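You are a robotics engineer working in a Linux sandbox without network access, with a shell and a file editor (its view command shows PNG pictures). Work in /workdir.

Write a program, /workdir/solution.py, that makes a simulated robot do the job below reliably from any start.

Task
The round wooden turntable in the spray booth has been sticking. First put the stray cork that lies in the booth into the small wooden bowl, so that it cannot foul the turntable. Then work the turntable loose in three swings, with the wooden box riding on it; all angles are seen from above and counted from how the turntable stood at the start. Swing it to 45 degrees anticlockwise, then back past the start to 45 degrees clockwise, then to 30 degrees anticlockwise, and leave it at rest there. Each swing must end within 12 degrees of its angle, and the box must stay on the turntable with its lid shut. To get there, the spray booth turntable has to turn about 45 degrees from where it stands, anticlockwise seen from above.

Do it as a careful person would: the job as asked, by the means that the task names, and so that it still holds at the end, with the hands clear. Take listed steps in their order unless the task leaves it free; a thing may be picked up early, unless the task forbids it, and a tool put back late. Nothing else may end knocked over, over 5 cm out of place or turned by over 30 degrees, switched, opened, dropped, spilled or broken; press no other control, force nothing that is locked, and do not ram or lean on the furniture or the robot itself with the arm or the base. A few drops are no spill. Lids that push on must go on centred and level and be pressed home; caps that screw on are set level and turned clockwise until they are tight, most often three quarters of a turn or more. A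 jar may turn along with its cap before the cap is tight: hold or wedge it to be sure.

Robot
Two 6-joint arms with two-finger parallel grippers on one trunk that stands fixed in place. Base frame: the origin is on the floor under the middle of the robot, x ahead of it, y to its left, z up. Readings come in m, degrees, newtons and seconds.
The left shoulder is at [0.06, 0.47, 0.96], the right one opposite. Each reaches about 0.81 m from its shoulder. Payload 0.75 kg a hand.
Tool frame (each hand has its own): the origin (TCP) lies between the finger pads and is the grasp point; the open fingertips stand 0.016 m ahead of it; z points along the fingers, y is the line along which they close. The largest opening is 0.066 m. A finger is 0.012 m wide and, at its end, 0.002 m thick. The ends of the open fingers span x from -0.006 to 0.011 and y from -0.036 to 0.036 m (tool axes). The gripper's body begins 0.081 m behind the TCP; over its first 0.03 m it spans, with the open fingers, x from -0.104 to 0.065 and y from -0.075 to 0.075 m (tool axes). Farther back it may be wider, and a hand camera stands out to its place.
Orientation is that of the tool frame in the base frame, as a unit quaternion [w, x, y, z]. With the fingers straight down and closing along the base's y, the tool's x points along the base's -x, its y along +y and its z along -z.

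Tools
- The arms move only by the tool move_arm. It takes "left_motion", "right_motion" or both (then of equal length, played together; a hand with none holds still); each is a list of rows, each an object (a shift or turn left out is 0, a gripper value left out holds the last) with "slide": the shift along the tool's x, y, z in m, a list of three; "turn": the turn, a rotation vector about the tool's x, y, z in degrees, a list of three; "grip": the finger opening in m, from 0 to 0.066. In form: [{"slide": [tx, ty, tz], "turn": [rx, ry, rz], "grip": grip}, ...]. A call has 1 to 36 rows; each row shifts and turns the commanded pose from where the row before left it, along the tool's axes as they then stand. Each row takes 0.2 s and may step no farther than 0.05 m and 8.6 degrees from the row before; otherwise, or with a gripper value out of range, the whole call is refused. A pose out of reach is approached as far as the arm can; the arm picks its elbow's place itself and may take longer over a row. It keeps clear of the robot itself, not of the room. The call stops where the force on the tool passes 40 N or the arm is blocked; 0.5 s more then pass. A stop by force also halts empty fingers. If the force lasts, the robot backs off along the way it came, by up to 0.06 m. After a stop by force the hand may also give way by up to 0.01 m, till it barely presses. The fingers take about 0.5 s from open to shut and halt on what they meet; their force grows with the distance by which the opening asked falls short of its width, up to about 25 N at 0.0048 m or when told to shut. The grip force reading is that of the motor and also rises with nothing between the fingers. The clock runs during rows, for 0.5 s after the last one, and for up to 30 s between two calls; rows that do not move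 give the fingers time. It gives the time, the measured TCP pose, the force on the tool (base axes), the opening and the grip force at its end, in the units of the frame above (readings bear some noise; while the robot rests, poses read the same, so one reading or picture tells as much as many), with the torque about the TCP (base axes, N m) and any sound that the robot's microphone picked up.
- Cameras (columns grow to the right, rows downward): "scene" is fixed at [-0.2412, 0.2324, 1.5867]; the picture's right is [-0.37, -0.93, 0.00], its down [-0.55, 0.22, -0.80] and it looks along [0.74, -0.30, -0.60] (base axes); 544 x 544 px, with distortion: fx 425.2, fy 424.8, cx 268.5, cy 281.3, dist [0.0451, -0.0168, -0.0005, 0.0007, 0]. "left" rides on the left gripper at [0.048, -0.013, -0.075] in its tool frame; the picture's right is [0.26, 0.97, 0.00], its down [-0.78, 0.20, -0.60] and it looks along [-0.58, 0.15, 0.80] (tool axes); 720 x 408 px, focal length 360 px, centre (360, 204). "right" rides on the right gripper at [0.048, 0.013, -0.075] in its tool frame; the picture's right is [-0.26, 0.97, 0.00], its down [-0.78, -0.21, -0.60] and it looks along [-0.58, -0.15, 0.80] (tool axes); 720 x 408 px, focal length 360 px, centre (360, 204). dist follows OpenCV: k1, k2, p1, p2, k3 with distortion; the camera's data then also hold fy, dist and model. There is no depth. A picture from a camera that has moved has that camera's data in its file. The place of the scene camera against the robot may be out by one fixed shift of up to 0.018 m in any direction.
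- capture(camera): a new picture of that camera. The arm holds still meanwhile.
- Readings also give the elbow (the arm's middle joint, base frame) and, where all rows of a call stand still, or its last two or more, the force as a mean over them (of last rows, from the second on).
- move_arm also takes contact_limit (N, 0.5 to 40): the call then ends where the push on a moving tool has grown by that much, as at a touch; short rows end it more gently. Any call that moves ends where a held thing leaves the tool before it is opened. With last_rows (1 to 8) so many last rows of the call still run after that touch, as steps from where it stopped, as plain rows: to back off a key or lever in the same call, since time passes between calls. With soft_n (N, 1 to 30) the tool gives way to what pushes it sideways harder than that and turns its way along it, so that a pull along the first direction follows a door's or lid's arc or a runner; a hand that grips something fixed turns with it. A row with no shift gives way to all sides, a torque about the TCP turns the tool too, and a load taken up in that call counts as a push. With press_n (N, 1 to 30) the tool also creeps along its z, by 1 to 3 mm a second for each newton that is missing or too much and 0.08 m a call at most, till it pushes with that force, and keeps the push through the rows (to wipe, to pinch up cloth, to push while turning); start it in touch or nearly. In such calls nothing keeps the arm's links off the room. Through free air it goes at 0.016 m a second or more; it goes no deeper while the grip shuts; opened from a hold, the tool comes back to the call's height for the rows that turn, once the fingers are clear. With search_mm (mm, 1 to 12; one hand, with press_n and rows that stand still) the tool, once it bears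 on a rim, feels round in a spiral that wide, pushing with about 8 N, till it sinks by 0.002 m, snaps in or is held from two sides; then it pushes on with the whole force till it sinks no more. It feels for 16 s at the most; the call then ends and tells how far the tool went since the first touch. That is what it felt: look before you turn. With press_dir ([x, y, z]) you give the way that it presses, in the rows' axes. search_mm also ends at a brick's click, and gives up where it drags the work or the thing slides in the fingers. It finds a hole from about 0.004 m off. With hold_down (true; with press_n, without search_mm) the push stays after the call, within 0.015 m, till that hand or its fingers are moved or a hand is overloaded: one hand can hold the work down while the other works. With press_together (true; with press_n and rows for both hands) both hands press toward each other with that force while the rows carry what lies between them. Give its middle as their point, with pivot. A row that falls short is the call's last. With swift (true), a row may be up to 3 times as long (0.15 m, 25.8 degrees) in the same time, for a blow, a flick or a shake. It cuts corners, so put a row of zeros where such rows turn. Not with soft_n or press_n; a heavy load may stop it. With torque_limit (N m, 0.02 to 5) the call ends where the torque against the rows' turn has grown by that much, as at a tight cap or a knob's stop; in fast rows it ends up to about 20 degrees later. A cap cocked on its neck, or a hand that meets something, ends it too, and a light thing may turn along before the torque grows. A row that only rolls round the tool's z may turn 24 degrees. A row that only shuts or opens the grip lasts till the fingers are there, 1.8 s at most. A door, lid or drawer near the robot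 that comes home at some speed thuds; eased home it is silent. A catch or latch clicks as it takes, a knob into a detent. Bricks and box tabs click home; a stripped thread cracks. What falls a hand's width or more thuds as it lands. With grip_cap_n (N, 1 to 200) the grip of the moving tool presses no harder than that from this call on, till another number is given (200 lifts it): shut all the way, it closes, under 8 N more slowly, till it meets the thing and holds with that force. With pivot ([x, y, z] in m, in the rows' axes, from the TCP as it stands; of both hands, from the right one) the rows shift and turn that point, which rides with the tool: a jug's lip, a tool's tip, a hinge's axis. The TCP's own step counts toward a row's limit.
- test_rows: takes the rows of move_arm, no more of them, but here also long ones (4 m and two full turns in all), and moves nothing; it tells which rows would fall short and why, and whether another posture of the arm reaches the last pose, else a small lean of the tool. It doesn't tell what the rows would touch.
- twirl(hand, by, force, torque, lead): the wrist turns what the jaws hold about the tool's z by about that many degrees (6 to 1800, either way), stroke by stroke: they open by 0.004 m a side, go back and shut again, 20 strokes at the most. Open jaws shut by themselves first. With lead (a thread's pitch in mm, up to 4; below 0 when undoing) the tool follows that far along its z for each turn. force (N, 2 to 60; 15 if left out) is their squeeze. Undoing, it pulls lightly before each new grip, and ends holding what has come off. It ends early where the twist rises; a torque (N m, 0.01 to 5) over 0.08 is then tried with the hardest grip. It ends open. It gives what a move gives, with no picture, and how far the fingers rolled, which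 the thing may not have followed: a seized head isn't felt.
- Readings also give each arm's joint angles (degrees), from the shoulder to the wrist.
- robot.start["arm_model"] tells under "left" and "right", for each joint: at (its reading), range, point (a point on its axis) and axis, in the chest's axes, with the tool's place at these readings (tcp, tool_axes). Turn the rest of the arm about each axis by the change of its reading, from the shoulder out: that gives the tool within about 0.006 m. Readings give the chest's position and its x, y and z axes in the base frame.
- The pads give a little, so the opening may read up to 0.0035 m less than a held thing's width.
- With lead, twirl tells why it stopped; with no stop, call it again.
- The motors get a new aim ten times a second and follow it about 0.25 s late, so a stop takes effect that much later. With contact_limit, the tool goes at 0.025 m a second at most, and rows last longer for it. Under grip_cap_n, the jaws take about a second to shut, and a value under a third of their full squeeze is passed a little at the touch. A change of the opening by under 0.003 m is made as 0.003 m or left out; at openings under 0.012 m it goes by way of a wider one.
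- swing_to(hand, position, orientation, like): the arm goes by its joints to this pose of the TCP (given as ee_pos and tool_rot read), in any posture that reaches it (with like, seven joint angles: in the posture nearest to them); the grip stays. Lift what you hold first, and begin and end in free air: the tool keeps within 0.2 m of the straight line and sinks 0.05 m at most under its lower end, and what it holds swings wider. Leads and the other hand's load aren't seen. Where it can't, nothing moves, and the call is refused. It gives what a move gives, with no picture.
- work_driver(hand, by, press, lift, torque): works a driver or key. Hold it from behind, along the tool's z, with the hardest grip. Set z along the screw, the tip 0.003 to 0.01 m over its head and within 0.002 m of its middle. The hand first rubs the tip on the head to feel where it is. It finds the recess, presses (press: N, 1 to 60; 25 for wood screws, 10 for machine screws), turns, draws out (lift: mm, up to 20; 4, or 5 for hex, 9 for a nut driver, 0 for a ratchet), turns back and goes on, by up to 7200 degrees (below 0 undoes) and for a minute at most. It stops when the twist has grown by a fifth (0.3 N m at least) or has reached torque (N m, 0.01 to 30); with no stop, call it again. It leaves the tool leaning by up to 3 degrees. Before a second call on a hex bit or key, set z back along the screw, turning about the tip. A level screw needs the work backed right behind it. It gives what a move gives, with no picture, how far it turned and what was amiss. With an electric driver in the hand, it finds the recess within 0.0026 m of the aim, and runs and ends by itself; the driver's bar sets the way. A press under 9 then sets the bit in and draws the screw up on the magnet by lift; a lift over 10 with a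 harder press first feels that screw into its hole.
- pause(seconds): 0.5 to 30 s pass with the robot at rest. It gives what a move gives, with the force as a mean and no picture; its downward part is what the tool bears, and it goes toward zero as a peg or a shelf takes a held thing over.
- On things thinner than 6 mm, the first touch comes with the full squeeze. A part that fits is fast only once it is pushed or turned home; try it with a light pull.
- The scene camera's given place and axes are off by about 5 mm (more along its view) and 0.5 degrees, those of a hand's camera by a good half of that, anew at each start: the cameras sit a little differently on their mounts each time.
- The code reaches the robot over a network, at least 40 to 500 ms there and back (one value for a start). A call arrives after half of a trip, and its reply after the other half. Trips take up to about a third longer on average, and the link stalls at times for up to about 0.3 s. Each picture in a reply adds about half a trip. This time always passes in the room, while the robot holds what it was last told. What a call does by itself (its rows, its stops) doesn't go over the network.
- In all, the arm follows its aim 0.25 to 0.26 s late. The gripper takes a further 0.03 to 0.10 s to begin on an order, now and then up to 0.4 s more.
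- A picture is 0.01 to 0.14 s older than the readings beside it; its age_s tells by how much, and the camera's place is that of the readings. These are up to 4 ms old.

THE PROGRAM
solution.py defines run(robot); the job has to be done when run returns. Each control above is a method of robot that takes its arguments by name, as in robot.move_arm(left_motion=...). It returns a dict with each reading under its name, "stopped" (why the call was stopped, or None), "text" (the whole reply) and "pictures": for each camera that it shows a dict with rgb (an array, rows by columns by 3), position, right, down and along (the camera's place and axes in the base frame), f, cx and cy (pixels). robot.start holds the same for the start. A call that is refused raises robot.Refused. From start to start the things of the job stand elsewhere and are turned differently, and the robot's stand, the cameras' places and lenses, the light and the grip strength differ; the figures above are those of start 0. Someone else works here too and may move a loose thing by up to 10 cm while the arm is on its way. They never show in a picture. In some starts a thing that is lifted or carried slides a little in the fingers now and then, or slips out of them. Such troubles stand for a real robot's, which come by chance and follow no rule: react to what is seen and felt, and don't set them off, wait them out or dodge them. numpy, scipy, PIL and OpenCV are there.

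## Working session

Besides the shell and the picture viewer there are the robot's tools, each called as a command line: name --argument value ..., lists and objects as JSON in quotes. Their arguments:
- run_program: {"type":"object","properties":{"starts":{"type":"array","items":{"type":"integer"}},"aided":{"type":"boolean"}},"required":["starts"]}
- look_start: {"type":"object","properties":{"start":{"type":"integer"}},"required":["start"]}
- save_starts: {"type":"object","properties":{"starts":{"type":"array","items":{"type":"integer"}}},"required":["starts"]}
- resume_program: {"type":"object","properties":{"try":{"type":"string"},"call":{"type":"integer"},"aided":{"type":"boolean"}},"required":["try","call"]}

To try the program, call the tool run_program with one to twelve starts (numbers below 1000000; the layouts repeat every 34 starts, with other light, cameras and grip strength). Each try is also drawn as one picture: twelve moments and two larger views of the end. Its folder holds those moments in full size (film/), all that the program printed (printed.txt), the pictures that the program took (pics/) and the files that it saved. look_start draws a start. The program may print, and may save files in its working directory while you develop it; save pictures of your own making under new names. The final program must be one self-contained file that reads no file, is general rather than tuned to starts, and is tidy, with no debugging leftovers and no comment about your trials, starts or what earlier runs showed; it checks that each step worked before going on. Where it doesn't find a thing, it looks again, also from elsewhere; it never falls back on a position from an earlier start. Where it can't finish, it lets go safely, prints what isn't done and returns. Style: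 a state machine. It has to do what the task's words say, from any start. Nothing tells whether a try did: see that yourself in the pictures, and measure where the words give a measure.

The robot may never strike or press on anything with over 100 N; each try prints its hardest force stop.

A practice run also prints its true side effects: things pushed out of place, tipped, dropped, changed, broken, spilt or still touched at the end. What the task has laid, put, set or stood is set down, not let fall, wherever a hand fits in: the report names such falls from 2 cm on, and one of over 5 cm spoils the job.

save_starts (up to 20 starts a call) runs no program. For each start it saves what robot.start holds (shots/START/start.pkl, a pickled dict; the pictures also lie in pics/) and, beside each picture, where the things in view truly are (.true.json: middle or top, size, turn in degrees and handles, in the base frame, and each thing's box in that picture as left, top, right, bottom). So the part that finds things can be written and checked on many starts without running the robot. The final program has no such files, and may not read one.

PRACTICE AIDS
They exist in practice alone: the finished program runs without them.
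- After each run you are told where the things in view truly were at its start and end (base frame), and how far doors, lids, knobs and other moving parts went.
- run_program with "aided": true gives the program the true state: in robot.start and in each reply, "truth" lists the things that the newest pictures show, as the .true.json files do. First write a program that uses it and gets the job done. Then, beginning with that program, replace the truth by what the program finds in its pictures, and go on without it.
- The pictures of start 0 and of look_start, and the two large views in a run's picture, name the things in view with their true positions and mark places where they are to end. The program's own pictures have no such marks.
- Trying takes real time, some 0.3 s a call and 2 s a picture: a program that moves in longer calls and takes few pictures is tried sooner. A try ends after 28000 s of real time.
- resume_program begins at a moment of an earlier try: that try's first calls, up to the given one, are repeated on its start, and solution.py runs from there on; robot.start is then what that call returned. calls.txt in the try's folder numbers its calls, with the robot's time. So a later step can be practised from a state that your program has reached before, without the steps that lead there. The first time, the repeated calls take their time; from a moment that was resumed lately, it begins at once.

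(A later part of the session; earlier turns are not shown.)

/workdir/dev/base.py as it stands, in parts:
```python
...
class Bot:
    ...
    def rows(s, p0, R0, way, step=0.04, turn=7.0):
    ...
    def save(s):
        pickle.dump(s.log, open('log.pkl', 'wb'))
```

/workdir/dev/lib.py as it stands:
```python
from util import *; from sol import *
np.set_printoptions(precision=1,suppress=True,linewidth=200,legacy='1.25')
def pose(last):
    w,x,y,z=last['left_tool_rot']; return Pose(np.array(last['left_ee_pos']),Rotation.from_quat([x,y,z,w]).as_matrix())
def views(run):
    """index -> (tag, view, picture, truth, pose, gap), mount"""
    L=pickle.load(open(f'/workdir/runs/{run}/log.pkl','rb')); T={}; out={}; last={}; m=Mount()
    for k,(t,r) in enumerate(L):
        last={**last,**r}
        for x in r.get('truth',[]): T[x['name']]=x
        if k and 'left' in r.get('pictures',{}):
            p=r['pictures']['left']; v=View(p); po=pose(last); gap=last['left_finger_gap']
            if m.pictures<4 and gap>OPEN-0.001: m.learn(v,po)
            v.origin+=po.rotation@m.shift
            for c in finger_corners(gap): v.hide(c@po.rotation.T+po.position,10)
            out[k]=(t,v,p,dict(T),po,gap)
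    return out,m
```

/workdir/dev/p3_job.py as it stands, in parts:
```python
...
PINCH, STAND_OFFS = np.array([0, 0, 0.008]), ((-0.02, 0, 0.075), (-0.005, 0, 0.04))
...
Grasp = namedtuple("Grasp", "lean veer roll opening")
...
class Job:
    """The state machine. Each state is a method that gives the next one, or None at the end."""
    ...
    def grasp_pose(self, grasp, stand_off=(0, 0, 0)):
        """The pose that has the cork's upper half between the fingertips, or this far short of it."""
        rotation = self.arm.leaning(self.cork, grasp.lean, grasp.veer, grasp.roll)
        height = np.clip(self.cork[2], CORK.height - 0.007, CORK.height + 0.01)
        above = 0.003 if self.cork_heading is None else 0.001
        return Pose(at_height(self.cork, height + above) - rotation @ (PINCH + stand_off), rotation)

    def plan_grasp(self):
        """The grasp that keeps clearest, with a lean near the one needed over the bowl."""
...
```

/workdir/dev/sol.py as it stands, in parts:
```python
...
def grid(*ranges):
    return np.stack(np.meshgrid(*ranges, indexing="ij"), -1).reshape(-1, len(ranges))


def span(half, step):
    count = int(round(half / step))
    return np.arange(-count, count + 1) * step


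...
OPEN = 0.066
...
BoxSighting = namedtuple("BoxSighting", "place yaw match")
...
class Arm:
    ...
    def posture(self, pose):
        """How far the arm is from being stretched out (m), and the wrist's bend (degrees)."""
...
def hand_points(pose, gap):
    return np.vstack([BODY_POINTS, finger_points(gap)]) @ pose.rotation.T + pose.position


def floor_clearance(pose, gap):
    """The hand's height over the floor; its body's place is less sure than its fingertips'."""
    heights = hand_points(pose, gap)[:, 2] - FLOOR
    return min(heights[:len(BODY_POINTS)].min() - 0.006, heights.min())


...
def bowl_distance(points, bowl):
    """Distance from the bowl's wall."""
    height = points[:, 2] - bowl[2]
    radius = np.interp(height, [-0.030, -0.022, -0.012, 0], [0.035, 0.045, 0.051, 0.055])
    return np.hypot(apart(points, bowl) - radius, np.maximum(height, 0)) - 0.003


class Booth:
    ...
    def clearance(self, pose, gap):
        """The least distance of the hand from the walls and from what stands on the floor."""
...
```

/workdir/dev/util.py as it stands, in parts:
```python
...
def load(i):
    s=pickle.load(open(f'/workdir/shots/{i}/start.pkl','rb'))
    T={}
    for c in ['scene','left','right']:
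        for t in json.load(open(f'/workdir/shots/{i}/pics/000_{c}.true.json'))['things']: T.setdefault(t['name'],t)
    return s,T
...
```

run_program --starts '[172,206,228,201,171,209,215,221,224,230]' --aided true

```text
start 172: the program ran to its end; ended at 153 s after 84 calls; force stops 0; side effects: none; picture: runs/024_start172/film.png
truly, at the start (base frame, m): bottle cork middle [0.58, 0.046, 0.887], turned -115.0 degrees; nut bowl middle [0.577, -0.079, 0.891], turned -172.0 degrees; spray booth turntable middle [0.74, 0.25, 0.906], turned to 0.0 degrees (shut 0.0, open 360.0); settled paint tin middle [0.52, -0.45, 0.927], turned -90.0 degrees; resin inlay tile middle [0.53, -0.85, 0.888], turned -82.0 degrees; spray booth fan switch middle [0.431, -0.18, 1.156], turned to -0.0 degrees (shut 0.0, open 50.0); tin shaker door middle [0.729, -0.454, 1.101], turned to 0.0 degrees (shut 0.0, open 110.0); curing box door middle [0.729, -0.855, 1.066], turned to 0.0 degrees (shut 0.0, open 110.0); curing box start button middle [0.734, -0.828, 0.906], slid to -0.0 (shut 0.0, open 0.004); keepsake box lid middle [0.738, 0.25, 0.996], turned to -0.0 degrees (shut 0.0, open 100.0)
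truly, at the end (base frame, m): nut bowl middle [0.578, -0.079, 0.891], turned -167.0 degrees; spray booth turntable middle [0.74, 0.25, 0.906], turned to 27.6 degrees (shut 0.0, open 360.0); settled paint tin middle [0.52, -0.45, 0.927], turned -90.0 degrees; resin inlay tile middle [0.53, -0.85, 0.888], turned -82.0 degrees; keepsake box lid middle [0.738, 0.249, 0.996], turned to -0.0 degrees (shut 0.0, open 100.0); keepsake box middle [0.74, 0.25, 0.954], turned -62.0 degrees; tin shaker door middle [0.729, -0.454, 1.101], turned to 0.0 degrees (shut 0.0, open 110.0); curing box door middle [0.729, -0.855, 1.066], turned to 0.0 degrees (shut 0.0, open 110.0); curing box start button middle [0.734, -0.828, 0.906], slid to -0.0 (shut 0.0, open 0.004)
truly, parts that move: spray booth turntable turns from 0 (shut) to 360 (open) degrees: 0 at the start, -48.6 to 44.5 on the way, 27.6 at the end; spray booth fan switch turns from 0 (shut) to 50 (open) degrees: -0 at the start, -0 to -0 on the way, -0 at the end; tin shaker door turns from 0 (shut) to 110 (open) degrees: 0 at the start, 0 to 0 on the way, 0 at the end; curing box door turns from 0 (shut) to 110 (open) degrees: 0 at the start, 0 to 0 on the way, 0 at the end; curing box start button slides from 0 (shut) to 4 (open) mm: -0 at the start, -0 to -0 on the way, -0 at the end; keepsake box lid turns from 0 (shut) to 100 (open) degrees: -0 at the start, -0 to -0 on the way, -0 at the end; lacquer spray can button slides from 0 (shut) to 3 (open) mm: -0 at the start, -0 to -0 on the way, -0 at the end
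The swing to 45 degrees ended at 43.
The swing to -45 degrees ended at -44.
The swing to 30 degrees ended at 28.
Done: the cork is in the bowl and the turntable has made its three swings.

start 206: the program ran to its end; ended at 159 s after 83 calls; force stops 0; side effects: none; picture: runs/024_start206/film.png
truly, at the start (base frame, m): bottle cork middle [0.58, 0.046, 0.887], turned -115.0 degrees; nut bowl middle [0.577, -0.079, 0.891], turned -172.0 degrees; spray booth turntable middle [0.74, 0.25, 0.906], turned to 0.0 degrees (shut 0.0, open 360.0); spray booth fan switch middle [0.431, -0.18, 1.156], turned to -0.0 degrees (shut 0.0, open 50.0); keepsake box lid middle [0.738, 0.25, 0.996], turned to -0.0 degrees (shut 0.0, open 100.0); keepsake box middle [0.74, 0.25, 0.954], turned -90.0 degrees
truly, at the end (base frame, m): bottle cork middle [0.581, -0.084, 0.894], turned -123.0 degrees; nut bowl middle [0.577, -0.079, 0.891], turned -172.0 degrees; spray booth turntable middle [0.74, 0.25, 0.906], turned to 29.0 degrees (shut 0.0, open 360.0); spray booth fan switch middle [0.431, -0.18, 1.156], turned to -0.0 degrees (shut 0.0, open 50.0); keepsake box lid middle [0.738, 0.249, 0.996], turned to -0.0 degrees (shut 0.0, open 100.0); keepsake box middle [0.74, 0.25, 0.954], turned -61.0 degrees; settled paint tin middle [0.52, -0.45, 0.927], turned -90.0 degrees
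truly, parts that move: spray booth turntable turns from 0 (shut) to 360 (open) degrees: 0 at the start, -48.3 to 45 on the way, 29 at the end; spray booth fan switch turns from 0 (shut) to 50 (open) degrees: -0 at the start, -0 to -0 on the way, -0 at the end; keepsake box lid turns from 0 (shut) to 100 (open) degrees: -0 at the start, -0 to -0 on the way, -0 at the end; lacquer spray can button slides from 0 (shut) to 3 (open) mm: -0 at the start, -0 to -0 on the way, -0 at the end; tin shaker door turns from 0 (shut) to 110 (open) degrees: 0 at the start, 0 to 0 on the way, 0 at the end
The swing to 45 degrees ended at 43.
The swing to -45 degrees ended at -44.
The swing to 30 degrees ended at 29.
Done: the cork is in the bowl and the turntable has made its three swings.

start 228: the program ran to its end; ended at 148 s after 76 calls; force stops 0; side effects: none; picture: runs/024_start228/film.png
truly, at the start (base frame, m): bottle cork middle [0.479, 0.049, 0.887], turned 178.0 degrees; nut bowl middle [0.633, -0.012, 0.891], turned -169.0 degrees; spray booth turntable middle [0.74, 0.25, 0.906], turned to 0.0 degrees (shut 0.0, open 360.0); spray booth fan switch middle [0.431, -0.18, 1.156], turned to -0.0 degrees (shut 0.0, open 50.0); keepsake box lid middle [0.738, 0.25, 0.996], turned to -0.0 degrees (shut 0.0, open 100.0); keepsake box middle [0.74, 0.25, 0.954], turned -90.0 degrees
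truly, at the end (base frame, m): bottle cork middle [0.646, -0.014, 0.894], turned 178.0 degrees; nut bowl middle [0.632, -0.011, 0.891], turned -172.0 degrees; spray booth turntable middle [0.74, 0.25, 0.906], turned to 33.4 degrees (shut 0.0, open 360.0); spray booth fan switch middle [0.431, -0.18, 1.156], turned to -0.0 degrees (shut 0.0, open 50.0); keepsake box lid middle [0.738, 0.249, 0.996], turned to -0.0 degrees (shut 0.0, open 100.0); keepsake box middle [0.74, 0.25, 0.954], turned -57.0 degrees; settled paint tin middle [0.52, -0.45, 0.927], turned -90.0 degrees
truly, parts that move: spray booth turntable turns from 0 (shut) to 360 (open) degrees: 0 at the start, -48.9 to 47 on the way, 33.4 at the end; spray booth fan switch turns from 0 (shut) to 50 (open) degrees: -0 at the start, -0 to -0 on the way, -0 at the end; keepsake box lid turns from 0 (shut) to 100 (open) degrees: -0 at the start, -0 to -0 on the way, -0 at the end; lacquer spray can button slides from 0 (shut) to 3 (open) mm: -0 at the start, -0 to -0 on the way, -0 at the end
The swing to 45 degrees ended at 45.
The swing to -45 degrees ended at -47.
The swing to 30 degrees ended at 33.
Done: the cork is in the bowl and the turntable has made its three swings.

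start 201: the program ran to its end; ended at 167 s after 76 calls; force stops 0; side effects: none; picture: runs/024_start201/film.png
truly, at the start (base frame, m): bottle cork middle [0.519, 0.281, 0.887], turned 59.0 degrees; nut bowl middle [0.603, -0.079, 0.891], turned 167.0 degrees; spray booth turntable middle [0.74, 0.25, 0.906], turned to 0.0 degrees (shut 0.0, open 360.0); spray booth fan switch middle [0.431, -0.18, 1.156], turned to -0.0 degrees (shut 0.0, open 50.0); keepsake box lid middle [0.738, 0.25, 0.996], turned to -0.0 degrees (shut 0.0, open 100.0); keepsake box middle [0.74, 0.25, 0.954], turned -90.0 degrees
truly, at the end (base frame, m): bottle cork middle [0.607, -0.084, 0.894], turned 36.0 degrees; nut bowl middle [0.603, -0.079, 0.891], turned 167.0 degrees; spray booth turntable middle [0.74, 0.25, 0.906], turned to 31.0 degrees (shut 0.0, open 360.0); spray booth fan switch middle [0.431, -0.18, 1.156], turned to -0.0 degrees (shut 0.0, open 50.0); keepsake box lid middle [0.738, 0.249, 0.996], turned to -0.0 degrees (shut 0.0, open 100.0); keepsake box middle [0.74, 0.25, 0.954], turned -59.0 degrees; settled paint tin middle [0.52, -0.45, 0.927], turned -90.0 degrees
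truly, parts that move: spray booth turntable turns from 0 (shut) to 360 (open) degrees: 0 at the start, -48 to 46.4 on the way, 31 at the end; spray booth fan switch turns from 0 (shut) to 50 (open) degrees: -0 at the start, -0 to -0 on the way, -0 at the end; keepsake box lid turns from 0 (shut) to 100 (open) degrees: -0 at the start, -0 to -0 on the way, -0 at the end; lacquer spray can button slides from 0 (shut) to 3 (open) mm: -0 at the start, -0 to -0 on the way, -0 at the end
The swing to 45 degrees ended at 45.
The swing to -45 degrees ended at -46.
The swing to 30 degrees ended at 32.
Done: the cork is in the bowl and the turntable has made its three swings.

start 171: the program ran to its end; ended at 138 s after 73 calls; force stops 0; side effects: none; picture: runs/024_start171/film.png
truly, at the start (base frame, m): bottle cork middle [0.492, 0.167, 0.887], turned 138.0 degrees; nut bowl middle [0.607, -0.007, 0.891], turned 122.0 degrees; spray booth turntable middle [0.69, 0.25, 0.906], turned to 0.0 degrees (shut 0.0, open 360.0); settled paint tin middle [0.47, -0.45, 0.927], turned -90.0 degrees; spray booth fan switch middle [0.381, -0.18, 1.156], turned to -0.0 degrees (shut 0.0, open 50.0); tin shaker door middle [0.679, -0.454, 1.101], turned to 0.0 degrees (shut 0.0, open 110.0); keepsake box lid middle [0.688, 0.25, 0.996], turned to -0.0 degrees (shut 0.0, open 100.0); keepsake box middle [0.69, 0.25, 0.954], turned -90.0 degrees
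truly, at the end (base frame, m): bottle cork middle [0.614, -0.011, 0.894], turned 117.0 degrees; nut bowl middle [0.607, -0.007, 0.891], turned 122.0 degrees; spray booth turntable middle [0.69, 0.25, 0.906], turned to 28.7 degrees (shut 0.0, open 360.0); settled paint tin middle [0.47, -0.45, 0.927], turned -90.0 degrees; spray booth fan switch middle [0.381, -0.18, 1.156], turned to -0.0 degrees (shut 0.0, open 50.0); keepsake box lid middle [0.688, 0.249, 0.996], turned to -0.0 degrees (shut 0.0, open 100.0); tin shaker door middle [0.679, -0.454, 1.101], turned to 0.0 degrees (shut 0.0, open 110.0); keepsake box middle [0.69, 0.25, 0.954], turned -61.0 degrees
truly, parts that move: spray booth turntable turns from 0 (shut) to 360 (open) degrees: 0 at the start, -47.4 to 46.9 on the way, 28.7 at the end; spray booth fan switch turns from 0 (shut) to 50 (open) degrees: -0 at the start, -0 to -0 on the way, -0 at the end; tin shaker door turns from 0 (shut) to 110 (open) degrees: 0 at the start, 0 to 0 on the way, 0 at the end; keepsake box lid turns from 0 (shut) to 100 (open) degrees: -0 at the start, -0 to -0 on the way, -0 at the end; lacquer spray can button slides from 0 (shut) to 3 (open) mm: -0 at the start, -0 to -0 on the way, -0 at the end; tin shaker start button slides from 0 (shut) to 4 (open) mm: -0 at the start, -0 to -0 on the way, -0 at the end
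The swing to 45 degrees ended at 48.
The swing to -45 degrees ended at -44.
The swing to 30 degrees ended at 32.
Done: the cork is in the bowl and the turntable has made its three swings.

start 209: the program ran to its end; ended at 137 s after 77 calls; force stops 0; side effects: none; picture: runs/024_start209/film.png
truly, at the start (base frame, m): bottle cork middle [0.375, 0.027, 0.887], turned -123.0 degrees; nut bowl middle [0.607, -0.007, 0.891], turned -56.0 degrees; spray booth turntable middle [0.59, 0.3, 0.906], turned to 0.0 degrees (shut 0.0, open 360.0); settled paint tin middle [0.37, -0.4, 0.927], turned -90.0 degrees; keepsake box lid middle [0.588, 0.3, 0.996], turned to -0.0 degrees (shut 0.0, open 100.0); keepsake box middle [0.59, 0.3, 0.954], turned -90.0 degrees; tin shaker door middle [0.579, -0.404, 1.101], turned to 0.0 degrees (shut 0.0, open 110.0); spray booth fan switch middle [0.281, -0.13, 1.156], turned to -0.0 degrees (shut 0.0, open 50.0); tin shaker stop button middle [0.584, -0.422, 0.912], slid to -0.0 (shut 0.0, open 0.004); tin shaker start button middle [0.584, -0.378, 0.912], slid to -0.0 (shut 0.0, open 0.004); resin inlay tile middle [0.38, -0.8, 0.888], turned -82.0 degrees; curing box door middle [0.579, -0.805, 1.066], turned to 0.0 degrees (shut 0.0, open 110.0)
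truly, at the end (base frame, m): bottle cork middle [0.619, -0.006, 0.894], turned -103.0 degrees; nut bowl middle [0.607, -0.007, 0.891], turned -56.0 degrees; spray booth turntable middle [0.59, 0.3, 0.906], turned to 31.0 degrees (shut 0.0, open 360.0); settled paint tin middle [0.37, -0.4, 0.927], turned -90.0 degrees; tin shaker door middle [0.579, -0.404, 1.101], turned to 0.0 degrees (shut 0.0, open 110.0); spray booth fan switch middle [0.281, -0.13, 1.156], turned to -0.0 degrees (shut 0.0, open 50.0); keepsake box lid middle [0.588, 0.299, 0.996], turned to -0.0 degrees (shut 0.0, open 100.0); tin shaker stop button middle [0.584, -0.422, 0.912], slid to -0.0 (shut 0.0, open 0.004); tin shaker start button middle [0.584, -0.378, 0.912], slid to -0.0 (shut 0.0, open 0.004); keepsake box middle [0.59, 0.3, 0.954], turned -59.0 degrees; resin inlay tile middle [0.38, -0.8, 0.888], turned -82.0 degrees; curing box door middle [0.579, -0.805, 1.066], turned to 0.0 degrees (shut 0.0, open 110.0)
truly, parts that move: spray booth turntable turns from 0 (shut) to 360 (open) degrees: 0 at the start, -46.7 to 47.8 on the way, 31 at the end; keepsake box lid turns from 0 (shut) to 100 (open) degrees: -0 at the start, -0 to -0 on the way, -0 at the end; tin shaker door turns from 0 (shut) to 110 (open) degrees: 0 at the start, 0 to 0 on the way, 0 at the end; spray booth fan switch turns from 0 (shut) to 50 (open) degrees: -0 at the start, -0 to -0 on the way, -0 at the end; tin shaker stop button slides from 0 (shut) to 4 (open) mm: -0 at the start, -0 to -0 on the way, -0 at the end; tin shaker start button slides from 0 (shut) to 4 (open) mm: -0 at the start, -0 to -0 on the way, -0 at the end; curing box door turns from 0 (shut) to 110 (open) degrees: 0 at the start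, 0 to 0 on the way, 0 at the end; lacquer spray can button slides from 0 (shut) to 3 (open) mm: -0 at the start, -0 to -0 on the way, -0 at the end
The swing to 45 degrees ended at 47.
The swing to -45 degrees ended at -45.
The swing to 30 degrees ended at 31.
Done: the cork is in the bowl and the turntable has made its three swings.

start 215: the program ran to its end; ended at 187 s after 90 calls; force stops 0; side effects: none; picture: runs/024_start215/film.png
truly, at the start (base frame, m): bottle cork middle [0.623, -0.019, 0.887], turned -30.0 degrees; nut bowl middle [0.461, -0.068, 0.891], turned -137.0 degrees; spray booth turntable middle [0.64, 0.25, 0.906], turned to 0.0 degrees (shut 0.0, open 360.0); settled paint tin middle [0.42, -0.45, 0.927], turned -90.0 degrees; resin inlay tile middle [0.43, -0.85, 0.888], turned -82.0 degrees; tin shaker door middle [0.629, -0.454, 1.101], turned to 0.0 degrees (shut 0.0, open 110.0); curing box door middle [0.629, -0.855, 1.066], turned to 0.0 degrees (shut 0.0, open 110.0); curing box start button middle [0.634, -0.828, 0.906], slid to -0.0 (shut 0.0, open 0.004); keepsake box lid middle [0.638, 0.25, 0.996], turned to -0.0 degrees (shut 0.0, open 100.0); curing box stop button middle [0.634, -0.872, 0.906], slid to -0.0 (shut 0.0, open 0.004); spray booth fan switch middle [0.331, -0.18, 1.156], turned to -0.0 degrees (shut 0.0, open 50.0); keepsake box middle [0.64, 0.25, 0.954], turned -90.0 degrees
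truly, at the end (base frame, m): bottle cork middle [0.511, -0.03, 0.894], turned -37.0 degrees; nut bowl middle [0.515, -0.034, 0.891], turned -165.0 degrees; spray booth turntable middle [0.64, 0.25, 0.906], turned to 31.6 degrees (shut 0.0, open 360.0); settled paint tin middle [0.42, -0.45, 0.927], turned -90.0 degrees; resin inlay tile middle [0.43, -0.85, 0.888], turned -82.0 degrees; tin shaker door middle [0.629, -0.454, 1.101], turned to 0.0 degrees (shut 0.0, open 110.0); curing box door middle [0.629, -0.855, 1.066], turned to 0.0 degrees (shut 0.0, open 110.0); keepsake box lid middle [0.638, 0.249, 0.996], turned to -0.0 degrees (shut 0.0, open 100.0); curing box start button middle [0.634, -0.828, 0.906], slid to -0.0 (shut 0.0, open 0.004); curing box stop button middle [0.634, -0.872, 0.906], slid to -0.0 (shut 0.0, open 0.004); keepsake box middle [0.64, 0.25, 0.954], turned -58.0 degrees
truly, parts that move: spray booth turntable turns from 0 (shut) to 360 (open) degrees: 0 at the start, -47.5 to 46.7 on the way, 31.6 at the end; tin shaker door turns from 0 (shut) to 110 (open) degrees: 0 at the start, 0 to 0 on the way, 0 at the end; curing box door turns from 0 (shut) to 110 (open) degrees: 0 at the start, 0 to 0 on the way, 0 at the end; curing box start button slides from 0 (shut) to 4 (open) mm: -0 at the start, -0 to -0 on the way, -0 at the end; keepsake box lid turns from 0 (shut) to 100 (open) degrees: -0 at the start, -0 to -0 on the way, -0 at the end; curing box stop button slides from 0 (shut) to 4 (open) mm: -0 at the start, -0 to -0 on the way, -0 at the end; spray booth fan switch turns from 0 (shut) to 50 (open) degrees: -0 at the start, -0 to -0 on the way, -0 at the end; lacquer spray can button slides from 0 (shut) to 3 (open)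 mm: -0 at the start, -0 to -0 on the way, -0 at the end
The swing to 45 degrees ended at 46.
The swing to -45 degrees ended at -46.
The swing to 30 degrees ended at 33.
Done: the cork is in the bowl and the turntable has made its three swings.

start 221: the program ran to its end; ended at 154 s after 85 calls; force stops 0; side effects: none; picture: runs/024_start221/film.png
truly, at the start (base frame, m): bottle cork middle [0.478, 0.096, 0.887], turned 126.0 degrees; nut bowl middle [0.608, -0.03, 0.891], turned 113.0 degrees; spray booth turntable middle [0.59, 0.3, 0.906], turned to 0.0 degrees (shut 0.0, open 360.0); settled paint tin middle [0.37, -0.4, 0.927], turned -90.0 degrees; tin shaker door middle [0.579, -0.404, 1.101], turned to 0.0 degrees (shut 0.0, open 110.0); keepsake box lid middle [0.588, 0.3, 0.996], turned to -0.0 degrees (shut 0.0, open 100.0); keepsake box middle [0.59, 0.3, 0.954], turned -90.0 degrees; spray booth fan switch middle [0.281, -0.13, 1.156], turned to -0.0 degrees (shut 0.0, open 50.0); tin shaker stop button middle [0.584, -0.422, 0.912], slid to -0.0 (shut 0.0, open 0.004); tin shaker start button middle [0.584, -0.378, 0.912], slid to -0.0 (shut 0.0, open 0.004); resin inlay tile middle [0.38, -0.8, 0.888], turned -82.0 degrees; curing box door middle [0.579, -0.805, 1.066], turned to 0.0 degrees (shut 0.0, open 110.0)
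truly, at the end (base frame, m): bottle cork middle [0.618, -0.04, 0.894], turned 32.0 degrees; nut bowl middle [0.608, -0.03, 0.891], turned 113.0 degrees; spray booth turntable middle [0.59, 0.3, 0.906], turned to 29.7 degrees (shut 0.0, open 360.0); settled paint tin middle [0.37, -0.4, 0.927], turned -90.0 degrees; tin shaker door middle [0.579, -0.404, 1.101], turned to 0.0 degrees (shut 0.0, open 110.0); spray booth fan switch middle [0.281, -0.13, 1.156], turned to -0.0 degrees (shut 0.0, open 50.0); keepsake box lid middle [0.588, 0.299, 0.996], turned to -0.0 degrees (shut 0.0, open 100.0); tin shaker stop button middle [0.584, -0.422, 0.912], slid to -0.0 (shut 0.0, open 0.004); tin shaker start button middle [0.584, -0.378, 0.912], slid to -0.0 (shut 0.0, open 0.004); keepsake box middle [0.59, 0.3, 0.954], turned -60.0 degrees; resin inlay tile middle [0.38, -0.8, 0.888], turned -82.0 degrees; curing box door middle [0.579, -0.805, 1.066], turned to 0.0 degrees (shut 0.0, open 110.0)
truly, parts that move: spray booth turntable turns from 0 (shut) to 360 (open) degrees: 0 at the start, -47.5 to 47.5 on the way, 29.7 at the end; tin shaker door turns from 0 (shut) to 110 (open) degrees: 0 at the start, 0 to 0 on the way, 0 at the end; keepsake box lid turns from 0 (shut) to 100 (open) degrees: -0 at the start, -0 to -0 on the way, -0 at the end; spray booth fan switch turns from 0 (shut) to 50 (open) degrees: -0 at the start, -0 to -0 on the way, -0 at the end; tin shaker stop button slides from 0 (shut) to 4 (open) mm: -0 at the start, -0 to -0 on the way, -0 at the end; tin shaker start button slides from 0 (shut) to 4 (open) mm: -0 at the start, -0 to -0 on the way, -0 at the end; curing box door turns from 0 (shut) to 110 (open) degrees: 0 at the start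, 0 to 0 on the way, 0 at the end; lacquer spray can button slides from 0 (shut) to 3 (open) mm: -0 at the start, -0 to -0 on the way, -0 at the end
The swing to 45 degrees ended at 45.
The swing to -45 degrees ended at -45.
The swing to 30 degrees ended at 29.
Done: the cork is in the bowl and the turntable has made its three swings.

start 224: the program ran to its end; ended at 150 s after 86 calls; force stops 0; side effects: none; picture: runs/024_start224/film.png
truly, at the start (base frame, m): bottle cork middle [0.488, 0.056, 0.887], turned -22.0 degrees; nut bowl middle [0.584, 0.007, 0.891], turned 177.0 degrees; spray booth turntable middle [0.64, 0.25, 0.906], turned to 0.0 degrees (shut 0.0, open 360.0); spray booth fan switch middle [0.331, -0.18, 1.156], turned to -0.0 degrees (shut 0.0, open 50.0); keepsake box lid middle [0.638, 0.25, 0.996], turned to -0.0 degrees (shut 0.0, open 100.0); keepsake box middle [0.64, 0.25, 0.954], turned -90.0 degrees; settled paint tin middle [0.42, -0.45, 0.927], turned -90.0 degrees
truly, at the end (base frame, m): bottle cork middle [0.585, 0.004, 0.894], turned -16.0 degrees; nut bowl middle [0.584, 0.007, 0.891], turned 177.0 degrees; spray booth turntable middle [0.64, 0.25, 0.906], turned to 31.5 degrees (shut 0.0, open 360.0); spray booth fan switch middle [0.331, -0.18, 1.156], turned to -0.0 degrees (shut 0.0, open 50.0); keepsake box lid middle [0.638, 0.249, 0.996], turned to -0.0 degrees (shut 0.0, open 100.0); settled paint tin middle [0.42, -0.45, 0.927], turned -90.0 degrees; keepsake box middle [0.64, 0.25, 0.954], turned -59.0 degrees
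truly, parts that move: spray booth turntable turns from 0 (shut) to 360 (open) degrees: 0 at the start, -45.3 to 44.9 on the way, 31.5 at the end; spray booth fan switch turns from 0 (shut) to 50 (open) degrees: -0 at the start, -0 to -0 on the way, -0 at the end; keepsake box lid turns from 0 (shut) to 100 (open) degrees: -0 at the start, -0 to -0 on the way, -0 at the end; lacquer spray can button slides from 0 (shut) to 3 (open) mm: -0 at the start, -0 to -0 on the way, -0 at the end
The swing to 45 degrees ended at 42.
The swing to -45 degrees ended at -40.
The swing to 30 degrees ended at 32.
Done: the cork is in the bowl and the turntable has made its three swings.

start 230: the program ran to its end; ended at 167 s after 82 calls; force stops 0; side effects: none; picture: runs/024_start230/film.png
truly, at the start (base frame, m): bottle cork middle [0.533, 0.341, 0.887], turned 142.0 degrees; nut bowl middle [0.556, 0.012, 0.891], turned 79.0 degrees; spray booth turntable middle [0.74, 0.25, 0.906], turned to 0.0 degrees (shut 0.0, open 360.0); spray booth fan switch middle [0.431, -0.18, 1.156], turned to -0.0 degrees (shut 0.0, open 50.0); settled paint tin middle [0.52, -0.45, 0.927], turned -90.0 degrees; keepsake box lid middle [0.738, 0.25, 0.996], turned to -0.0 degrees (shut 0.0, open 100.0); tin shaker door middle [0.729, -0.454, 1.101], turned to 0.0 degrees (shut 0.0, open 110.0); keepsake box middle [0.74, 0.25, 0.954], turned -90.0 degrees
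truly, at the end (base frame, m): bottle cork middle [0.554, 0.012, 0.894], turned 113.0 degrees; nut bowl middle [0.556, 0.012, 0.891], turned 79.0 degrees; spray booth turntable middle [0.74, 0.25, 0.906], turned to 30.2 degrees (shut 0.0, open 360.0); spray booth fan switch middle [0.431, -0.18, 1.156], turned to -0.0 degrees (shut 0.0, open 50.0); settled paint tin middle [0.52, -0.45, 0.927], turned -90.0 degrees; keepsake box lid middle [0.738, 0.249, 0.996], turned to -0.0 degrees (shut 0.0, open 100.0); keepsake box middle [0.74, 0.25, 0.954], turned -60.0 degrees; tin shaker door middle [0.729, -0.454, 1.101], turned to 0.0 degrees (shut 0.0, open 110.0)
truly, parts that move: spray booth turntable turns from 0 (shut) to 360 (open) degrees: 0 at the start, -48.8 to 45.6 on the way, 30.2 at the end; spray booth fan switch turns from 0 (shut) to 50 (open) degrees: -0 at the start, -0 to -0 on the way, -0 at the end; keepsake box lid turns from 0 (shut) to 100 (open) degrees: -0 at the start, -0 to -0 on the way, -0 at the end; tin shaker door turns from 0 (shut) to 110 (open) degrees: 0 at the start, 0 to 0 on the way, 0 at the end; lacquer spray can button slides from 0 (shut) to 3 (open) mm: -0 at the start, -0 to -0 on the way, -0 at the end
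The swing to 45 degrees ended at 45.
The swing to -45 degrees ended at -47.
The swing to 30 degrees ended at 31.
Done: the cork is in the bowl and the turntable has made its three swings.
```

```bash
cd /workdir && sed -n '18,80p' runs/024_start215/trace.txt | grep -v "^#   err" | sed 's/look_at\/look\/picture//; s/array//g' | cut -c1-160 | head -34; echo; awk '/carry_cork/{f=1} f{print} /^# see_bowl \(/&&f{exit}' runs/024_start172/trace.txt | sed 's/look_at\/look\/picture//; s/array//g; s/carry_to\/carry_to/ct/' | cut -c1-150
```

```text
12 move find_bowl/see_bowl/look_at/travel [0.3914, 0.0256, 1.0018] F [-13.6, 16.7, -5.5] 0.0661  t 22.1
13 cap find_bowl/see_bowl/ | cork [0.623, -0.019, 0.887] 0 bowl [0.461, -0.068, 0.891] tt 0.0
# see_bowl (False, ([ 0.4686, -0.0729,  0.909 ]))
14 move find_cork/survey/travel [0.281, 0.2808, 1.1781] F [0.6, -2.6, -5.4] 0.0661  t 27.3
15 cap find_cork/survey/look/picture | cork [0.623, -0.019, 0.887] 0 bowl [0.461, -0.068, 0.891] tt 0.0
16 move find_cork/see_cork/look_at/travel [0.544, 0.0593, 0.9721] F [-17.2, 13.4, -3.0] 0.0661  t 33.3
17 cap find_cork/see_cork/ | cork [0.623, -0.019, 0.887] 0 bowl [0.461, -0.068, 0.891] tt 0.0
# note_cork (True, ([ 0.6264, -0.0194,  0.8817]), None, 'tool', ([-0.0537,  0.0161,  0.1342]))
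# plan_grasp (Grasp(lean=54.0, veer=0.0, roll=-15.0, opening=0.052), 0.013, -0.001)
18 move reach_for_cork/travel [0.5722, 0.0314, 0.9216] F [3.0, -0.9, 5.9] 0.0659  t 36.6
19 move reach_for_cork/grip [0.5717, 0.0303, 0.9194] F [-0.8, 2.5, 3.9] 0.0518  t 37.9
20 cap reach_for_cork/bowl_stays/look_from_afar | cork [0.623, -0.019, 0.887] 0 bowl [0.518, -0.043, 0.891] tt 0.0
21 move find_bowl/survey/travel/rise [0.5338, 0.0603, 1.0562] F [7.0, -5.7, -3.5] 0.0518  t 41.0
22 move find_bowl/survey/travel [0.2833, 0.2837, 1.1772] F [0.5, -0.4, -8.5] 0.0518  t 44.5
23 move find_bowl/survey/open_hand/grip [0.2824, 0.284, 1.1777] F [-0.2, 1.1, -3.0] 0.0659  t 46.7
24 cap find_bowl/survey/look/picture | cork [0.623, -0.019, 0.887] 0 bowl [0.518, -0.043, 0.891] tt 0.0
25 move find_bowl/see_bowl/look_at/travel [0.4386, 0.0478, 1.0021] F [-15.2, 16.5, -5.5] 0.0659  t 52.3
26 cap find_bowl/see_bowl/ | cork [0.623, -0.019, 0.887] 0 bowl [0.518, -0.043, 0.891] tt 0.0
# see_bowl (False, ([ 0.5246, -0.0449,  0.909 ]))
27 move find_cork/survey/travel [0.2789, 0.2883, 1.1734] F [2.4, -1.1, -2.7] 0.0659  t 57.7
28 cap find_cork/survey/look/picture | cork [0.623, -0.019, 0.887] 0 bowl [0.518, -0.043, 0.891] tt 0.0
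29 move find_cork/see_cork/look_at/travel [0.5488, 0.0531, 0.9809] F [-19.9, 15.2, -4.0] 0.0659  t 64.0
30 cap find_cork/see_cork/ | cork [0.623, -0.019, 0.887] 0 bowl [0.518, -0.043, 0.891] tt 0.0
# note_cork (True, ([ 0.6271, -0.0191,  0.8818]), None, 'tool', ([-0.0408,  0.0161,  0.1387]))
# plan_grasp (Grasp(lean=54.0, veer=0.0, roll=0.0, opening=0.066), -0.003, 0.003)
31 move reach_for_cork/travel/rise [0.5305, 0.0683, 1.0597] F [0.3, 0.7, -8.7] 0.0659  t 67.7
32 move reach_for_cork/travel [0.5663, 0.0274, 1.0551] F [3.9, -1.4, 6.3] 0.0659  t 69.5
33 move reach_for_cork/travel [0.5738, 0.0329, 0.9219] F [2.3, -2.7, 5.7] 0.0659  t 72.1
34 cap reach_for_cork/bowl_stays/look_from_afar | cork [0.623, -0.019, 0.887] 0 bowl [0.518, -0.043, 0.891] tt 0.0
35 cap reach_for_cork/cork_stays/look/picture | cork [0.623, -0.019, 0.887] 0 bowl [0.518, -0.043, 0.891] tt 0.0
# note_cork (True, ([ 0.6241, -0.0191,  0.8842]), None, 'tool', ([-0.0117, -0.007 ,  0.0805]))
36 move reach_for_cork/settle [0.591, 0.006, 0.9148] F [-16.9, 14.1, 1.0] 0.0659  t 75.3
37 cap reach_for_cork/bowl_stays/look_from_afar | cork [0.623, -0.019, 0.887] 0 bowl [0.517, -0.041, 0.894] tt 0.0
38 cap reach_for_cork/cork_stays/look/picture | cork [0.623, -0.019, 0.887] 0 bowl [0.517, -0.041, 0.894] tt 0.0

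35 move carry_cork/ct/settle [0.6395, 0.023, 0.9407] F [25.6, -24.1, -1.5] 0.0284  t 56.7
#   err [ -2.8   0.2 -10.2] of 51 lean 54 spare 0.021
36 move carry_cork/ct/settle [0.6429, 0.0224, 0.9589] F [-6.2, 4.9, -5.8] 0.0284  t 57.8
#   err [ 0.6 -0.4  8. ] of 11 lean 55 spare 0.018
37 move carry_cork/ct/settle [0.6428, 0.0225, 0.9536] F [9.7, -11.7, 2.5] 0.0284  t 58.8
#   err [ 0.5 -0.3  2.7] of 8 lean 55 spare 0.019
38 move carry_cork/ct [0.5366, -0.0379, 0.9386] F [6.2, -5.9, -5.5] 0.0284  t 61.5
#   err [ -1.9   2.7 -14.1] of 122 lean 43 spare 0.033
39 move carry_cork/ct/settle [0.5392, -0.0436, 0.9559] F [0.1, -0.4, -7.4] 0.0284  t 62.7
#   err [ 0.7 -3.   3.2] of 14 lean 46 spare 0.030
40 cap carry_cork/see_bowl_holding/see_bowl_holding/picture | cork [0.542, -0.044, 0.942] 5 bowl [0.578, -0.079, 0.891] tt 0.0
# see_bowl_holding ((True, 0.004), ([ 0.5791, -0.0821,  0.9137]), ([0.0026, 0.001 , 0.0101]))
# plan_release (([ 0.573 , -0.0771,  0.9267]), 63, 'drop', 0.018)
41 move set_down_cork/settle [0.5754, -0.0755, 0.9636] F [-21.7, 20.7, 0.5] 0.0284  t 64.8
#   err [ 2.4  1.6 11.1] of 48 lean 64 spare 0.027
42 move set_down_cork/settle [0.5732, -0.0777, 0.9575] F [-4.8, 7.5, 3.5] 0.0284  t 65.9
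#   err [ 0.2 -0.6  5. ] of 11 lean 63 spare 0.027
43 cap set_down_cork/see_bowl_holding/see_bowl_holding/picture | cork [0.577, -0.081, 0.943] 13 bowl [0.578, -0.079, 0.891] tt 0.0
# see_bowl_holding ((False, 0.015), ([ 0.5637, -0.0806,  0.918 ]), ([0.0028, 0.0009, 0.0111]))
# plan_release (([ 0.5726, -0.0765,  0.9274]), 63, 'drop', 0.018)
44 move set_down_cork/settle [0.5716, -0.076, 0.9387] F [4.0, -3.7, 6.4] 0.0284  t 67.6
#   err [-1.   0.5 -2.7] of 16 lean 62 spare 0.030
45 move set_down_cork/settle [0.5712, -0.0767, 0.9248] F [3.0, -4.2, 4.9] 0.0284  t 68.9
#   err [-1.4 -0.2 -2.6] of 11 lean 62 spare 0.031
46 move set_down_cork/let_go/grip [0.5709, -0.0765, 0.9219] F [3.1, -6.4, 4.6] 0.0373  t 70.0
47 move set_down_cork/let_go [0.5573, -0.0608, 0.957] F [20.1, -21.3, -4.5] 0.0373  t 72.0
#   err [ 0.1  1.1 -9.9] of 49 lean 61 spare 0.046
48 move check_cork/see_bowl/look_at/travel/rise [0.5044, -0.0045, 1.0639] F [11.5, -13.6, -1.6] 0.0373  t 74.6
#   err [-0.7  0.6  3.9] of 128 lean 62 spare 0.092
49 move check_cork/see_bowl/look_at/travel [0.4958, 0.0061, 1.0635] F [-18.6, 17.6, -9.0] 0.0373  t 76.3
#   err [-1.1  0.8  8.5] of 15 lean 39 spare 0.031
50 move check_cork/see_bowl/look_at/travel [0.4981, 0.0065, 1.0059] F [-20.3, 20.4, -7.7] 0.0373  t 77.8
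#   err [ 1.2  1.2 -4.1] of 54 lean 32 spare 0.031
51 move check_cork/see_bowl/look_at/open_hand/grip [0.4984, 0.0065, 1.0058] F [-18.1, 16.8, -6.6] 0.066  t 78.9
52 cap check_cork/see_bowl/ | cork [0.579, -0.085, 0.894] 0 bowl [0.578, -0.079, 0.891] tt 0.0
# see_bowl (True, ([ 0.5752, -0.079 ,  0.909 ]))
```

```bash
cd /workdir && python3 - <<'E'
import glob,re,numpy as np,pickle
S=np.array([0.06,0.47]); rows=[]
for p in sorted(glob.glob('/workdir/runs/0*/trace.txt')):
    run=p.split('/')[-2]
    if int(run[:3])<15: continue
    tr=open(p).read().splitlines(); last=None; sp=None
    for i,l in enumerate(tr):
        m=re.match(r'(\d+) move (\S+) (\[.*?\])',l)
        if not m: continue
        q=np.array(eval(m.group(3)))
        e=re.match(r'#   err \[(.*?)\] of (\d+) lean (\d+) spare (\S+)',tr[i+1]) if i+1<len(tr) else None
        if e and m.group(2)=='carry_cork/carry_to/carry_to' and 'stopped' not in l:
            rows.append((run,int(m.group(1)),float(e.group(1).split()[2]),round(1000*(np.linalg.norm(q[:2]-S)-np.linalg.norm(last[:2]-S))),int(e.group(2)),sp,float(e.group(4))))
        last=q
        if e: sp=float(e.group(4))
A=np.array([r[2:] for r in rows]); print(len(A),np.percentile(A[:,0],[0,2,5,25,50,75,95,100]))
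print('run call dz radial length spare0 spare1')
for r in sorted(rows,key=lambda r:r[2])[:12]: print(r)
print('inward'); 
for r in rows:
    if r[3]<-70: print(r)
L=pickle.load(open('/workdir/runs/024_start215/log.pkl','rb'))
prev=None
for k,(t,r) in enumerate(L):
    for x in r.get('truth',[]):
        if x['name']=='nut bowl':
            s=(x['centre'],{a:b for a,b in x.items() if a in('turn','yaw','tilt')})
            if s!=prev: print(k,t[:50],s)
            prev=s
E
```

```text
123 [-14.1   -9.96  -8.96  -1.95   1.5    4.05   8.7   10.5 ]
run call dz radial length spare0 spare1
('024_start172', 38, -14.1, -38, 122, 0.019, 0.033)
('024_start206', 37, -11.2, -48, 48, 0.027, 0.029)
('020_start24', 44, -10.4, -56, 56, 0.028, 0.032)
('020_start58', 36, -9.4, -58, 58, 0.016, 0.03)
('020_start24', 36, -9.3, -17, 29, 0.02, 0.031)
('020_start92', 46, -9.3, -55, 55, 0.02, 0.031)
('022_start144', 31, -9.0, 304, 365, 0.264, 0.03)
('019_start24', 38, -8.6, -13, 31, 0.019, 0.018)
('021_start24', 35, -7.7, -55, 56, 0.027, 0.031)
('023_start156', 32, -7.5, -24, 65, 0.03, 0.054)
('021_start106', 29, -6.6, 240, 246, 0.257, 0.079)
('022_start194', 34, -6.5, -13, 61, 0.046, 0.088)
inward
('015_start3419', 32, 4.9, -213, 227, 0.018, 0.196)
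('016_start3411', 50, 5.9, -123, 193, 0.023, 0.084)
('017_start6811', 31, 4.8, -115, 188, 0.022, 0.075)
('021_start121', 30, 6.4, -226, 239, 0.02, 0.214)
('022_start138', 39, -2.3, -151, 151, 0.018, 0.141)
('024_start215', 45, 4.9, -106, 136, 0.024, 0.078)
0 start ([0.461, -0.068, 0.891], {'yaw': -137.0, 'tilt': 0})
18 move reach_for_cork/travel ([0.517, -0.041, 0.892], {'yaw': -140.0, 'tilt': 2})
19 move reach_for_cork/grip ([0.518, -0.043, 0.891], {'yaw': -138.0, 'tilt': 0})
36 move reach_for_cork/settle ([0.517, -0.04, 0.894], {'yaw': -148.0, 'tilt': 8})
37 cap reach_for_cork/bowl_stays/look_from_afar ([0.517, -0.041, 0.894], {'yaw': -148.0, 'tilt': 8})
39 move take_cork/take_cork/settle ([0.529, -0.039, 0.901], {'yaw': -159.0, 'tilt': 31})
41 move take_cork/take_cork/grip ([0.523, -0.034, 0.898], {'yaw': -163.0, 'tilt': 20})
42 move take_cork/take_cork/grip ([0.523, -0.034, 0.899], {'yaw': -163.0, 'tilt': 21})
43 move carry_cork/carry_to/carry_to/settle ([0.515, -0.034, 0.891], {'yaw': -165.0, 'tilt': 0})
```

```bash
cd /workdir/dev && grep -E "^# see_box" ../runs/024_start215/trace.txt | head -1 | cut -c1-200; sed -n '/^37 cap/,/^46 /p' ../runs/024_start215/trace.txt | sed 's/array//g' | cut -c1-150; cat > w1.py <<'E'
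from lib import *
np.set_printoptions(precision=3,suppress=True)
L=pickle.load(open('/workdir/runs/024_start215/log.pkl','rb'))
class R: start=L[0][1]
j=Job(R); j.booth.disc=np.array([0.643,0.248,0.918]); j.booth.bowl=np.array([0.5246,-0.0449,0.909]); j.cork=np.array([0.6271,-0.0191,0.8818])
j.booth.box=BoxSighting(j.booth.disc,0,1)
def show(g):
    out=[]
    for so in (*STAND_OFFS,(0,0,0)):
        p=j.grasp_pose(g,so); P=hand_points(p,g.opening); d=bowl_distance(P,j.booth.bowl); i=d.argmin()
        out.append('%.3f %s'%(j.booth.clearance(p,g.opening),p.rotation.T@(P[i]-p.position)))
    print(g,'spare %.3f floor %.3f'%(j.arm.posture(p)[0],floor_clearance(p,g.opening)),out)
show(j.plan_grasp())
res=[]
for g in map(Grasp._make,grid(np.arange(30,73,2),span(45,7.5),span(45,7.5),[OPEN,0.052,0.044])):
    p=j.grasp_pose(g); sp=j.arm.posture(p)[0]
    if sp<0.008: continue
    fl=floor_clearance(p,g.opening)
    if fl<-0.003: continue
    res.append((min(j.booth.clearance(j.grasp_pose(g,so),g.opening) for so in (*STAND_OFFS,(0,0,0))),g))
for r,g in sorted(res,reverse=True)[:10]: show(g)
E
python3 w1.py
```

```text
# see_box (BoxSighting(place=array([0.6395, 0.2511, 0.918 ]), yaw=-1.75, match=0.8168484241434751), 'arc', 0.0, 'disc', array([0.6405, 0.2531, 0.918 ]))
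37 cap reach_for_cork/bowl_stays/look_from_afar | cork [0.623, -0.019, 0.887] 0 bowl [0.517, -0.041, 0.894] tt 0.0
38 cap reach_for_cork/cork_stays/look/picture | cork [0.623, -0.019, 0.887] 0 bowl [0.517, -0.041, 0.894] tt 0.0
# note_cork (True, ([ 0.6262, -0.02  ,  0.8842]), None, 'tool', ([-0.0007,  0.0033,  0.0534]))
39 move take_cork/take_cork/settle [0.6238, -0.0159, 0.8924] F [-22.5, 18.9, 1.5] 0.0659  t 79.0
#   err [ 2.5 -0.1  0.5] of 44 lean 54 spare 0.021
40 cap take_cork/take_cork/cork_stays/look/picture | cork [0.623, -0.019, 0.887] 0 bowl [0.529, -0.039, 0.901] tt 0.0
# note_cork (True, ([ 0.6272, -0.0208,  0.885 ]), None, 'tool', ([ 0.0026, -0.0015,  0.009 ]))
41 move take_cork/take_cork/grip [0.6246, -0.0156, 0.8919] F [-1.0, 1.6, 2.8] 0.0286  t 83.6
42 move take_cork/take_cork/grip [0.6249, -0.0159, 0.8908] F [8.7, -6.7, 3.0] 0.0284  t 85.2
43 move carry_cork/carry_to/carry_to/settle [0.6249, -0.0139, 0.9319] F [15.9, -14.4, -4.2] 0.0284  t 87.0
#   err [  0.    2.  -11.6] of 53 lean 57 spare 0.024
44 move carry_cork/carry_to/carry_to/settle [0.6244, -0.0152, 0.9431] F [2.5, -1.1, -7.2] 0.0284  t 88.2
#   err [-0.5  0.7 -0.4] of 12 lean 58 spare 0.024
45 move carry_cork/carry_to/carry_to [0.4854, -0.0054, 0.9529] F [16.3, -18.5, -0.3] 0.0284  t 91.5
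#   err [-3.  -0.6  4.9] of 136 lean 40 spare 0.078
46 cap carry_cork/see_bowl_holding/see_bowl_holding/picture | cork [0.484, -0.007, 0.949] 13 bowl [0.515, -0.034, 0.891] tt 0.0
Grasp(lean=54.0, veer=15.0, roll=0.0, opening=0.066) spare 0.016 floor -0.002 ['0.009 [ 0.021 -0.033 -0.032]', '-0.002 [ 0.013 -0.033  0.004]', '-0.002 [ 0.022 -0.033 -0.036]']
Grasp(lean=54.0, veer=15.0, roll=0.0, opening=0.066) spare 0.016 floor -0.002 ['0.009 [ 0.021 -0.033 -0.032]', '-0.002 [ 0.013 -0.033  0.004]', '-0.002 [ 0.022 -0.033 -0.036]']
Grasp(lean=54.0, veer=15.0, roll=0.0, opening=0.052) spare 0.016 floor -0.002 ['0.005 [ 0.019 -0.026 -0.024]', '-0.002 [ 0.014 -0.026 -0.   ]', '-0.002 [ 0.026 -0.026 -0.044]']
Grasp(lean=50.0, veer=7.5, roll=0.0, opening=0.044) spare 0.012 floor -0.001 ['-0.002 [ 0.011 -0.025  0.016]', '-0.002 [ 0.014 -0.032  0.   ]', '-0.001 [ 0.033 -0.022 -0.068]']
Grasp(lean=54.0, veer=7.5, roll=0.0, opening=0.066) spare 0.021 floor -0.002 ['0.000 [ 0.017 -0.033 -0.012]', '-0.002 [ 0.013 -0.033  0.004]', '-0.002 [ 0.024 -0.033 -0.04 ]']
Grasp(lean=52.0, veer=15.0, roll=0.0, opening=0.052) spare 0.011 floor -0.001 ['0.007 [ 0.011 -0.026  0.016]', '-0.002 [ 0.014 -0.026 -0.   ]', '-0.003 [ 0.024 -0.026 -0.04 ]']
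Grasp(lean=52.0, veer=7.5, roll=0.0, opening=0.066) spare 0.017 floor -0.001 ['0.003 [ 0.016 -0.033 -0.008]', '-0.003 [ 0.013 -0.033  0.004]', '-0.002 [ 0.022 -0.033 -0.036]']
Grasp(lean=48.0, veer=0.0, roll=0.0, opening=0.044) spare 0.008 floor -0.001 ['0.003 [ 0.013 -0.028  0.008]', '-0.003 [ 0.015 -0.033 -0.004]', '-0.002 [ 0.02  -0.043 -0.028]']
Grasp(lean=48.0, veer=0.0, roll=0.0, opening=0.052) spare 0.008 floor -0.001 ['-0.001 [ 0.013 -0.032  0.008]', '-0.002 [ 0.014 -0.036 -0.   ]', '-0.003 [ 0.019 -0.045 -0.024]']
Grasp(lean=50.0, veer=7.5, roll=0.0, opening=0.052) spare 0.012 floor -0.001 ['-0.001 [ 0.011 -0.026  0.016]', '-0.003 [ 0.016 -0.026 -0.008]', '-0.003 [ 0.031 -0.026 -0.052]']
Grasp(lean=52.0, veer=15.0, roll=0.0, opening=0.066) spare 0.011 floor -0.001 ['0.012 [ 0.02  -0.033 -0.028]', '-0.001 [ 0.013 -0.033  0.004]', '-0.003 [ 0.019 -0.052 -0.024]']
```

```bash
cd /workdir/dev && cat > w2.py <<'E'
import pickle,sys
from PIL import Image
import numpy as np
L=pickle.load(open('/workdir/runs/024_start215/log.pkl','rb'))
im=Image.new('RGB',(1632,544))
for c,k in enumerate((20,34,37)):
    a=L[k][1]['pictures']['scene']['rgb']; a=(255*(a/255.)**0.6).astype(np.uint8)
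    im.paste(Image.fromarray(a).crop((100,100,372,372)).resize((544,544),Image.LANCZOS),(544*c,0))
im.save('/workdir/pics/b.png')
E
python3 w2.py
```

```text
(no output)
```

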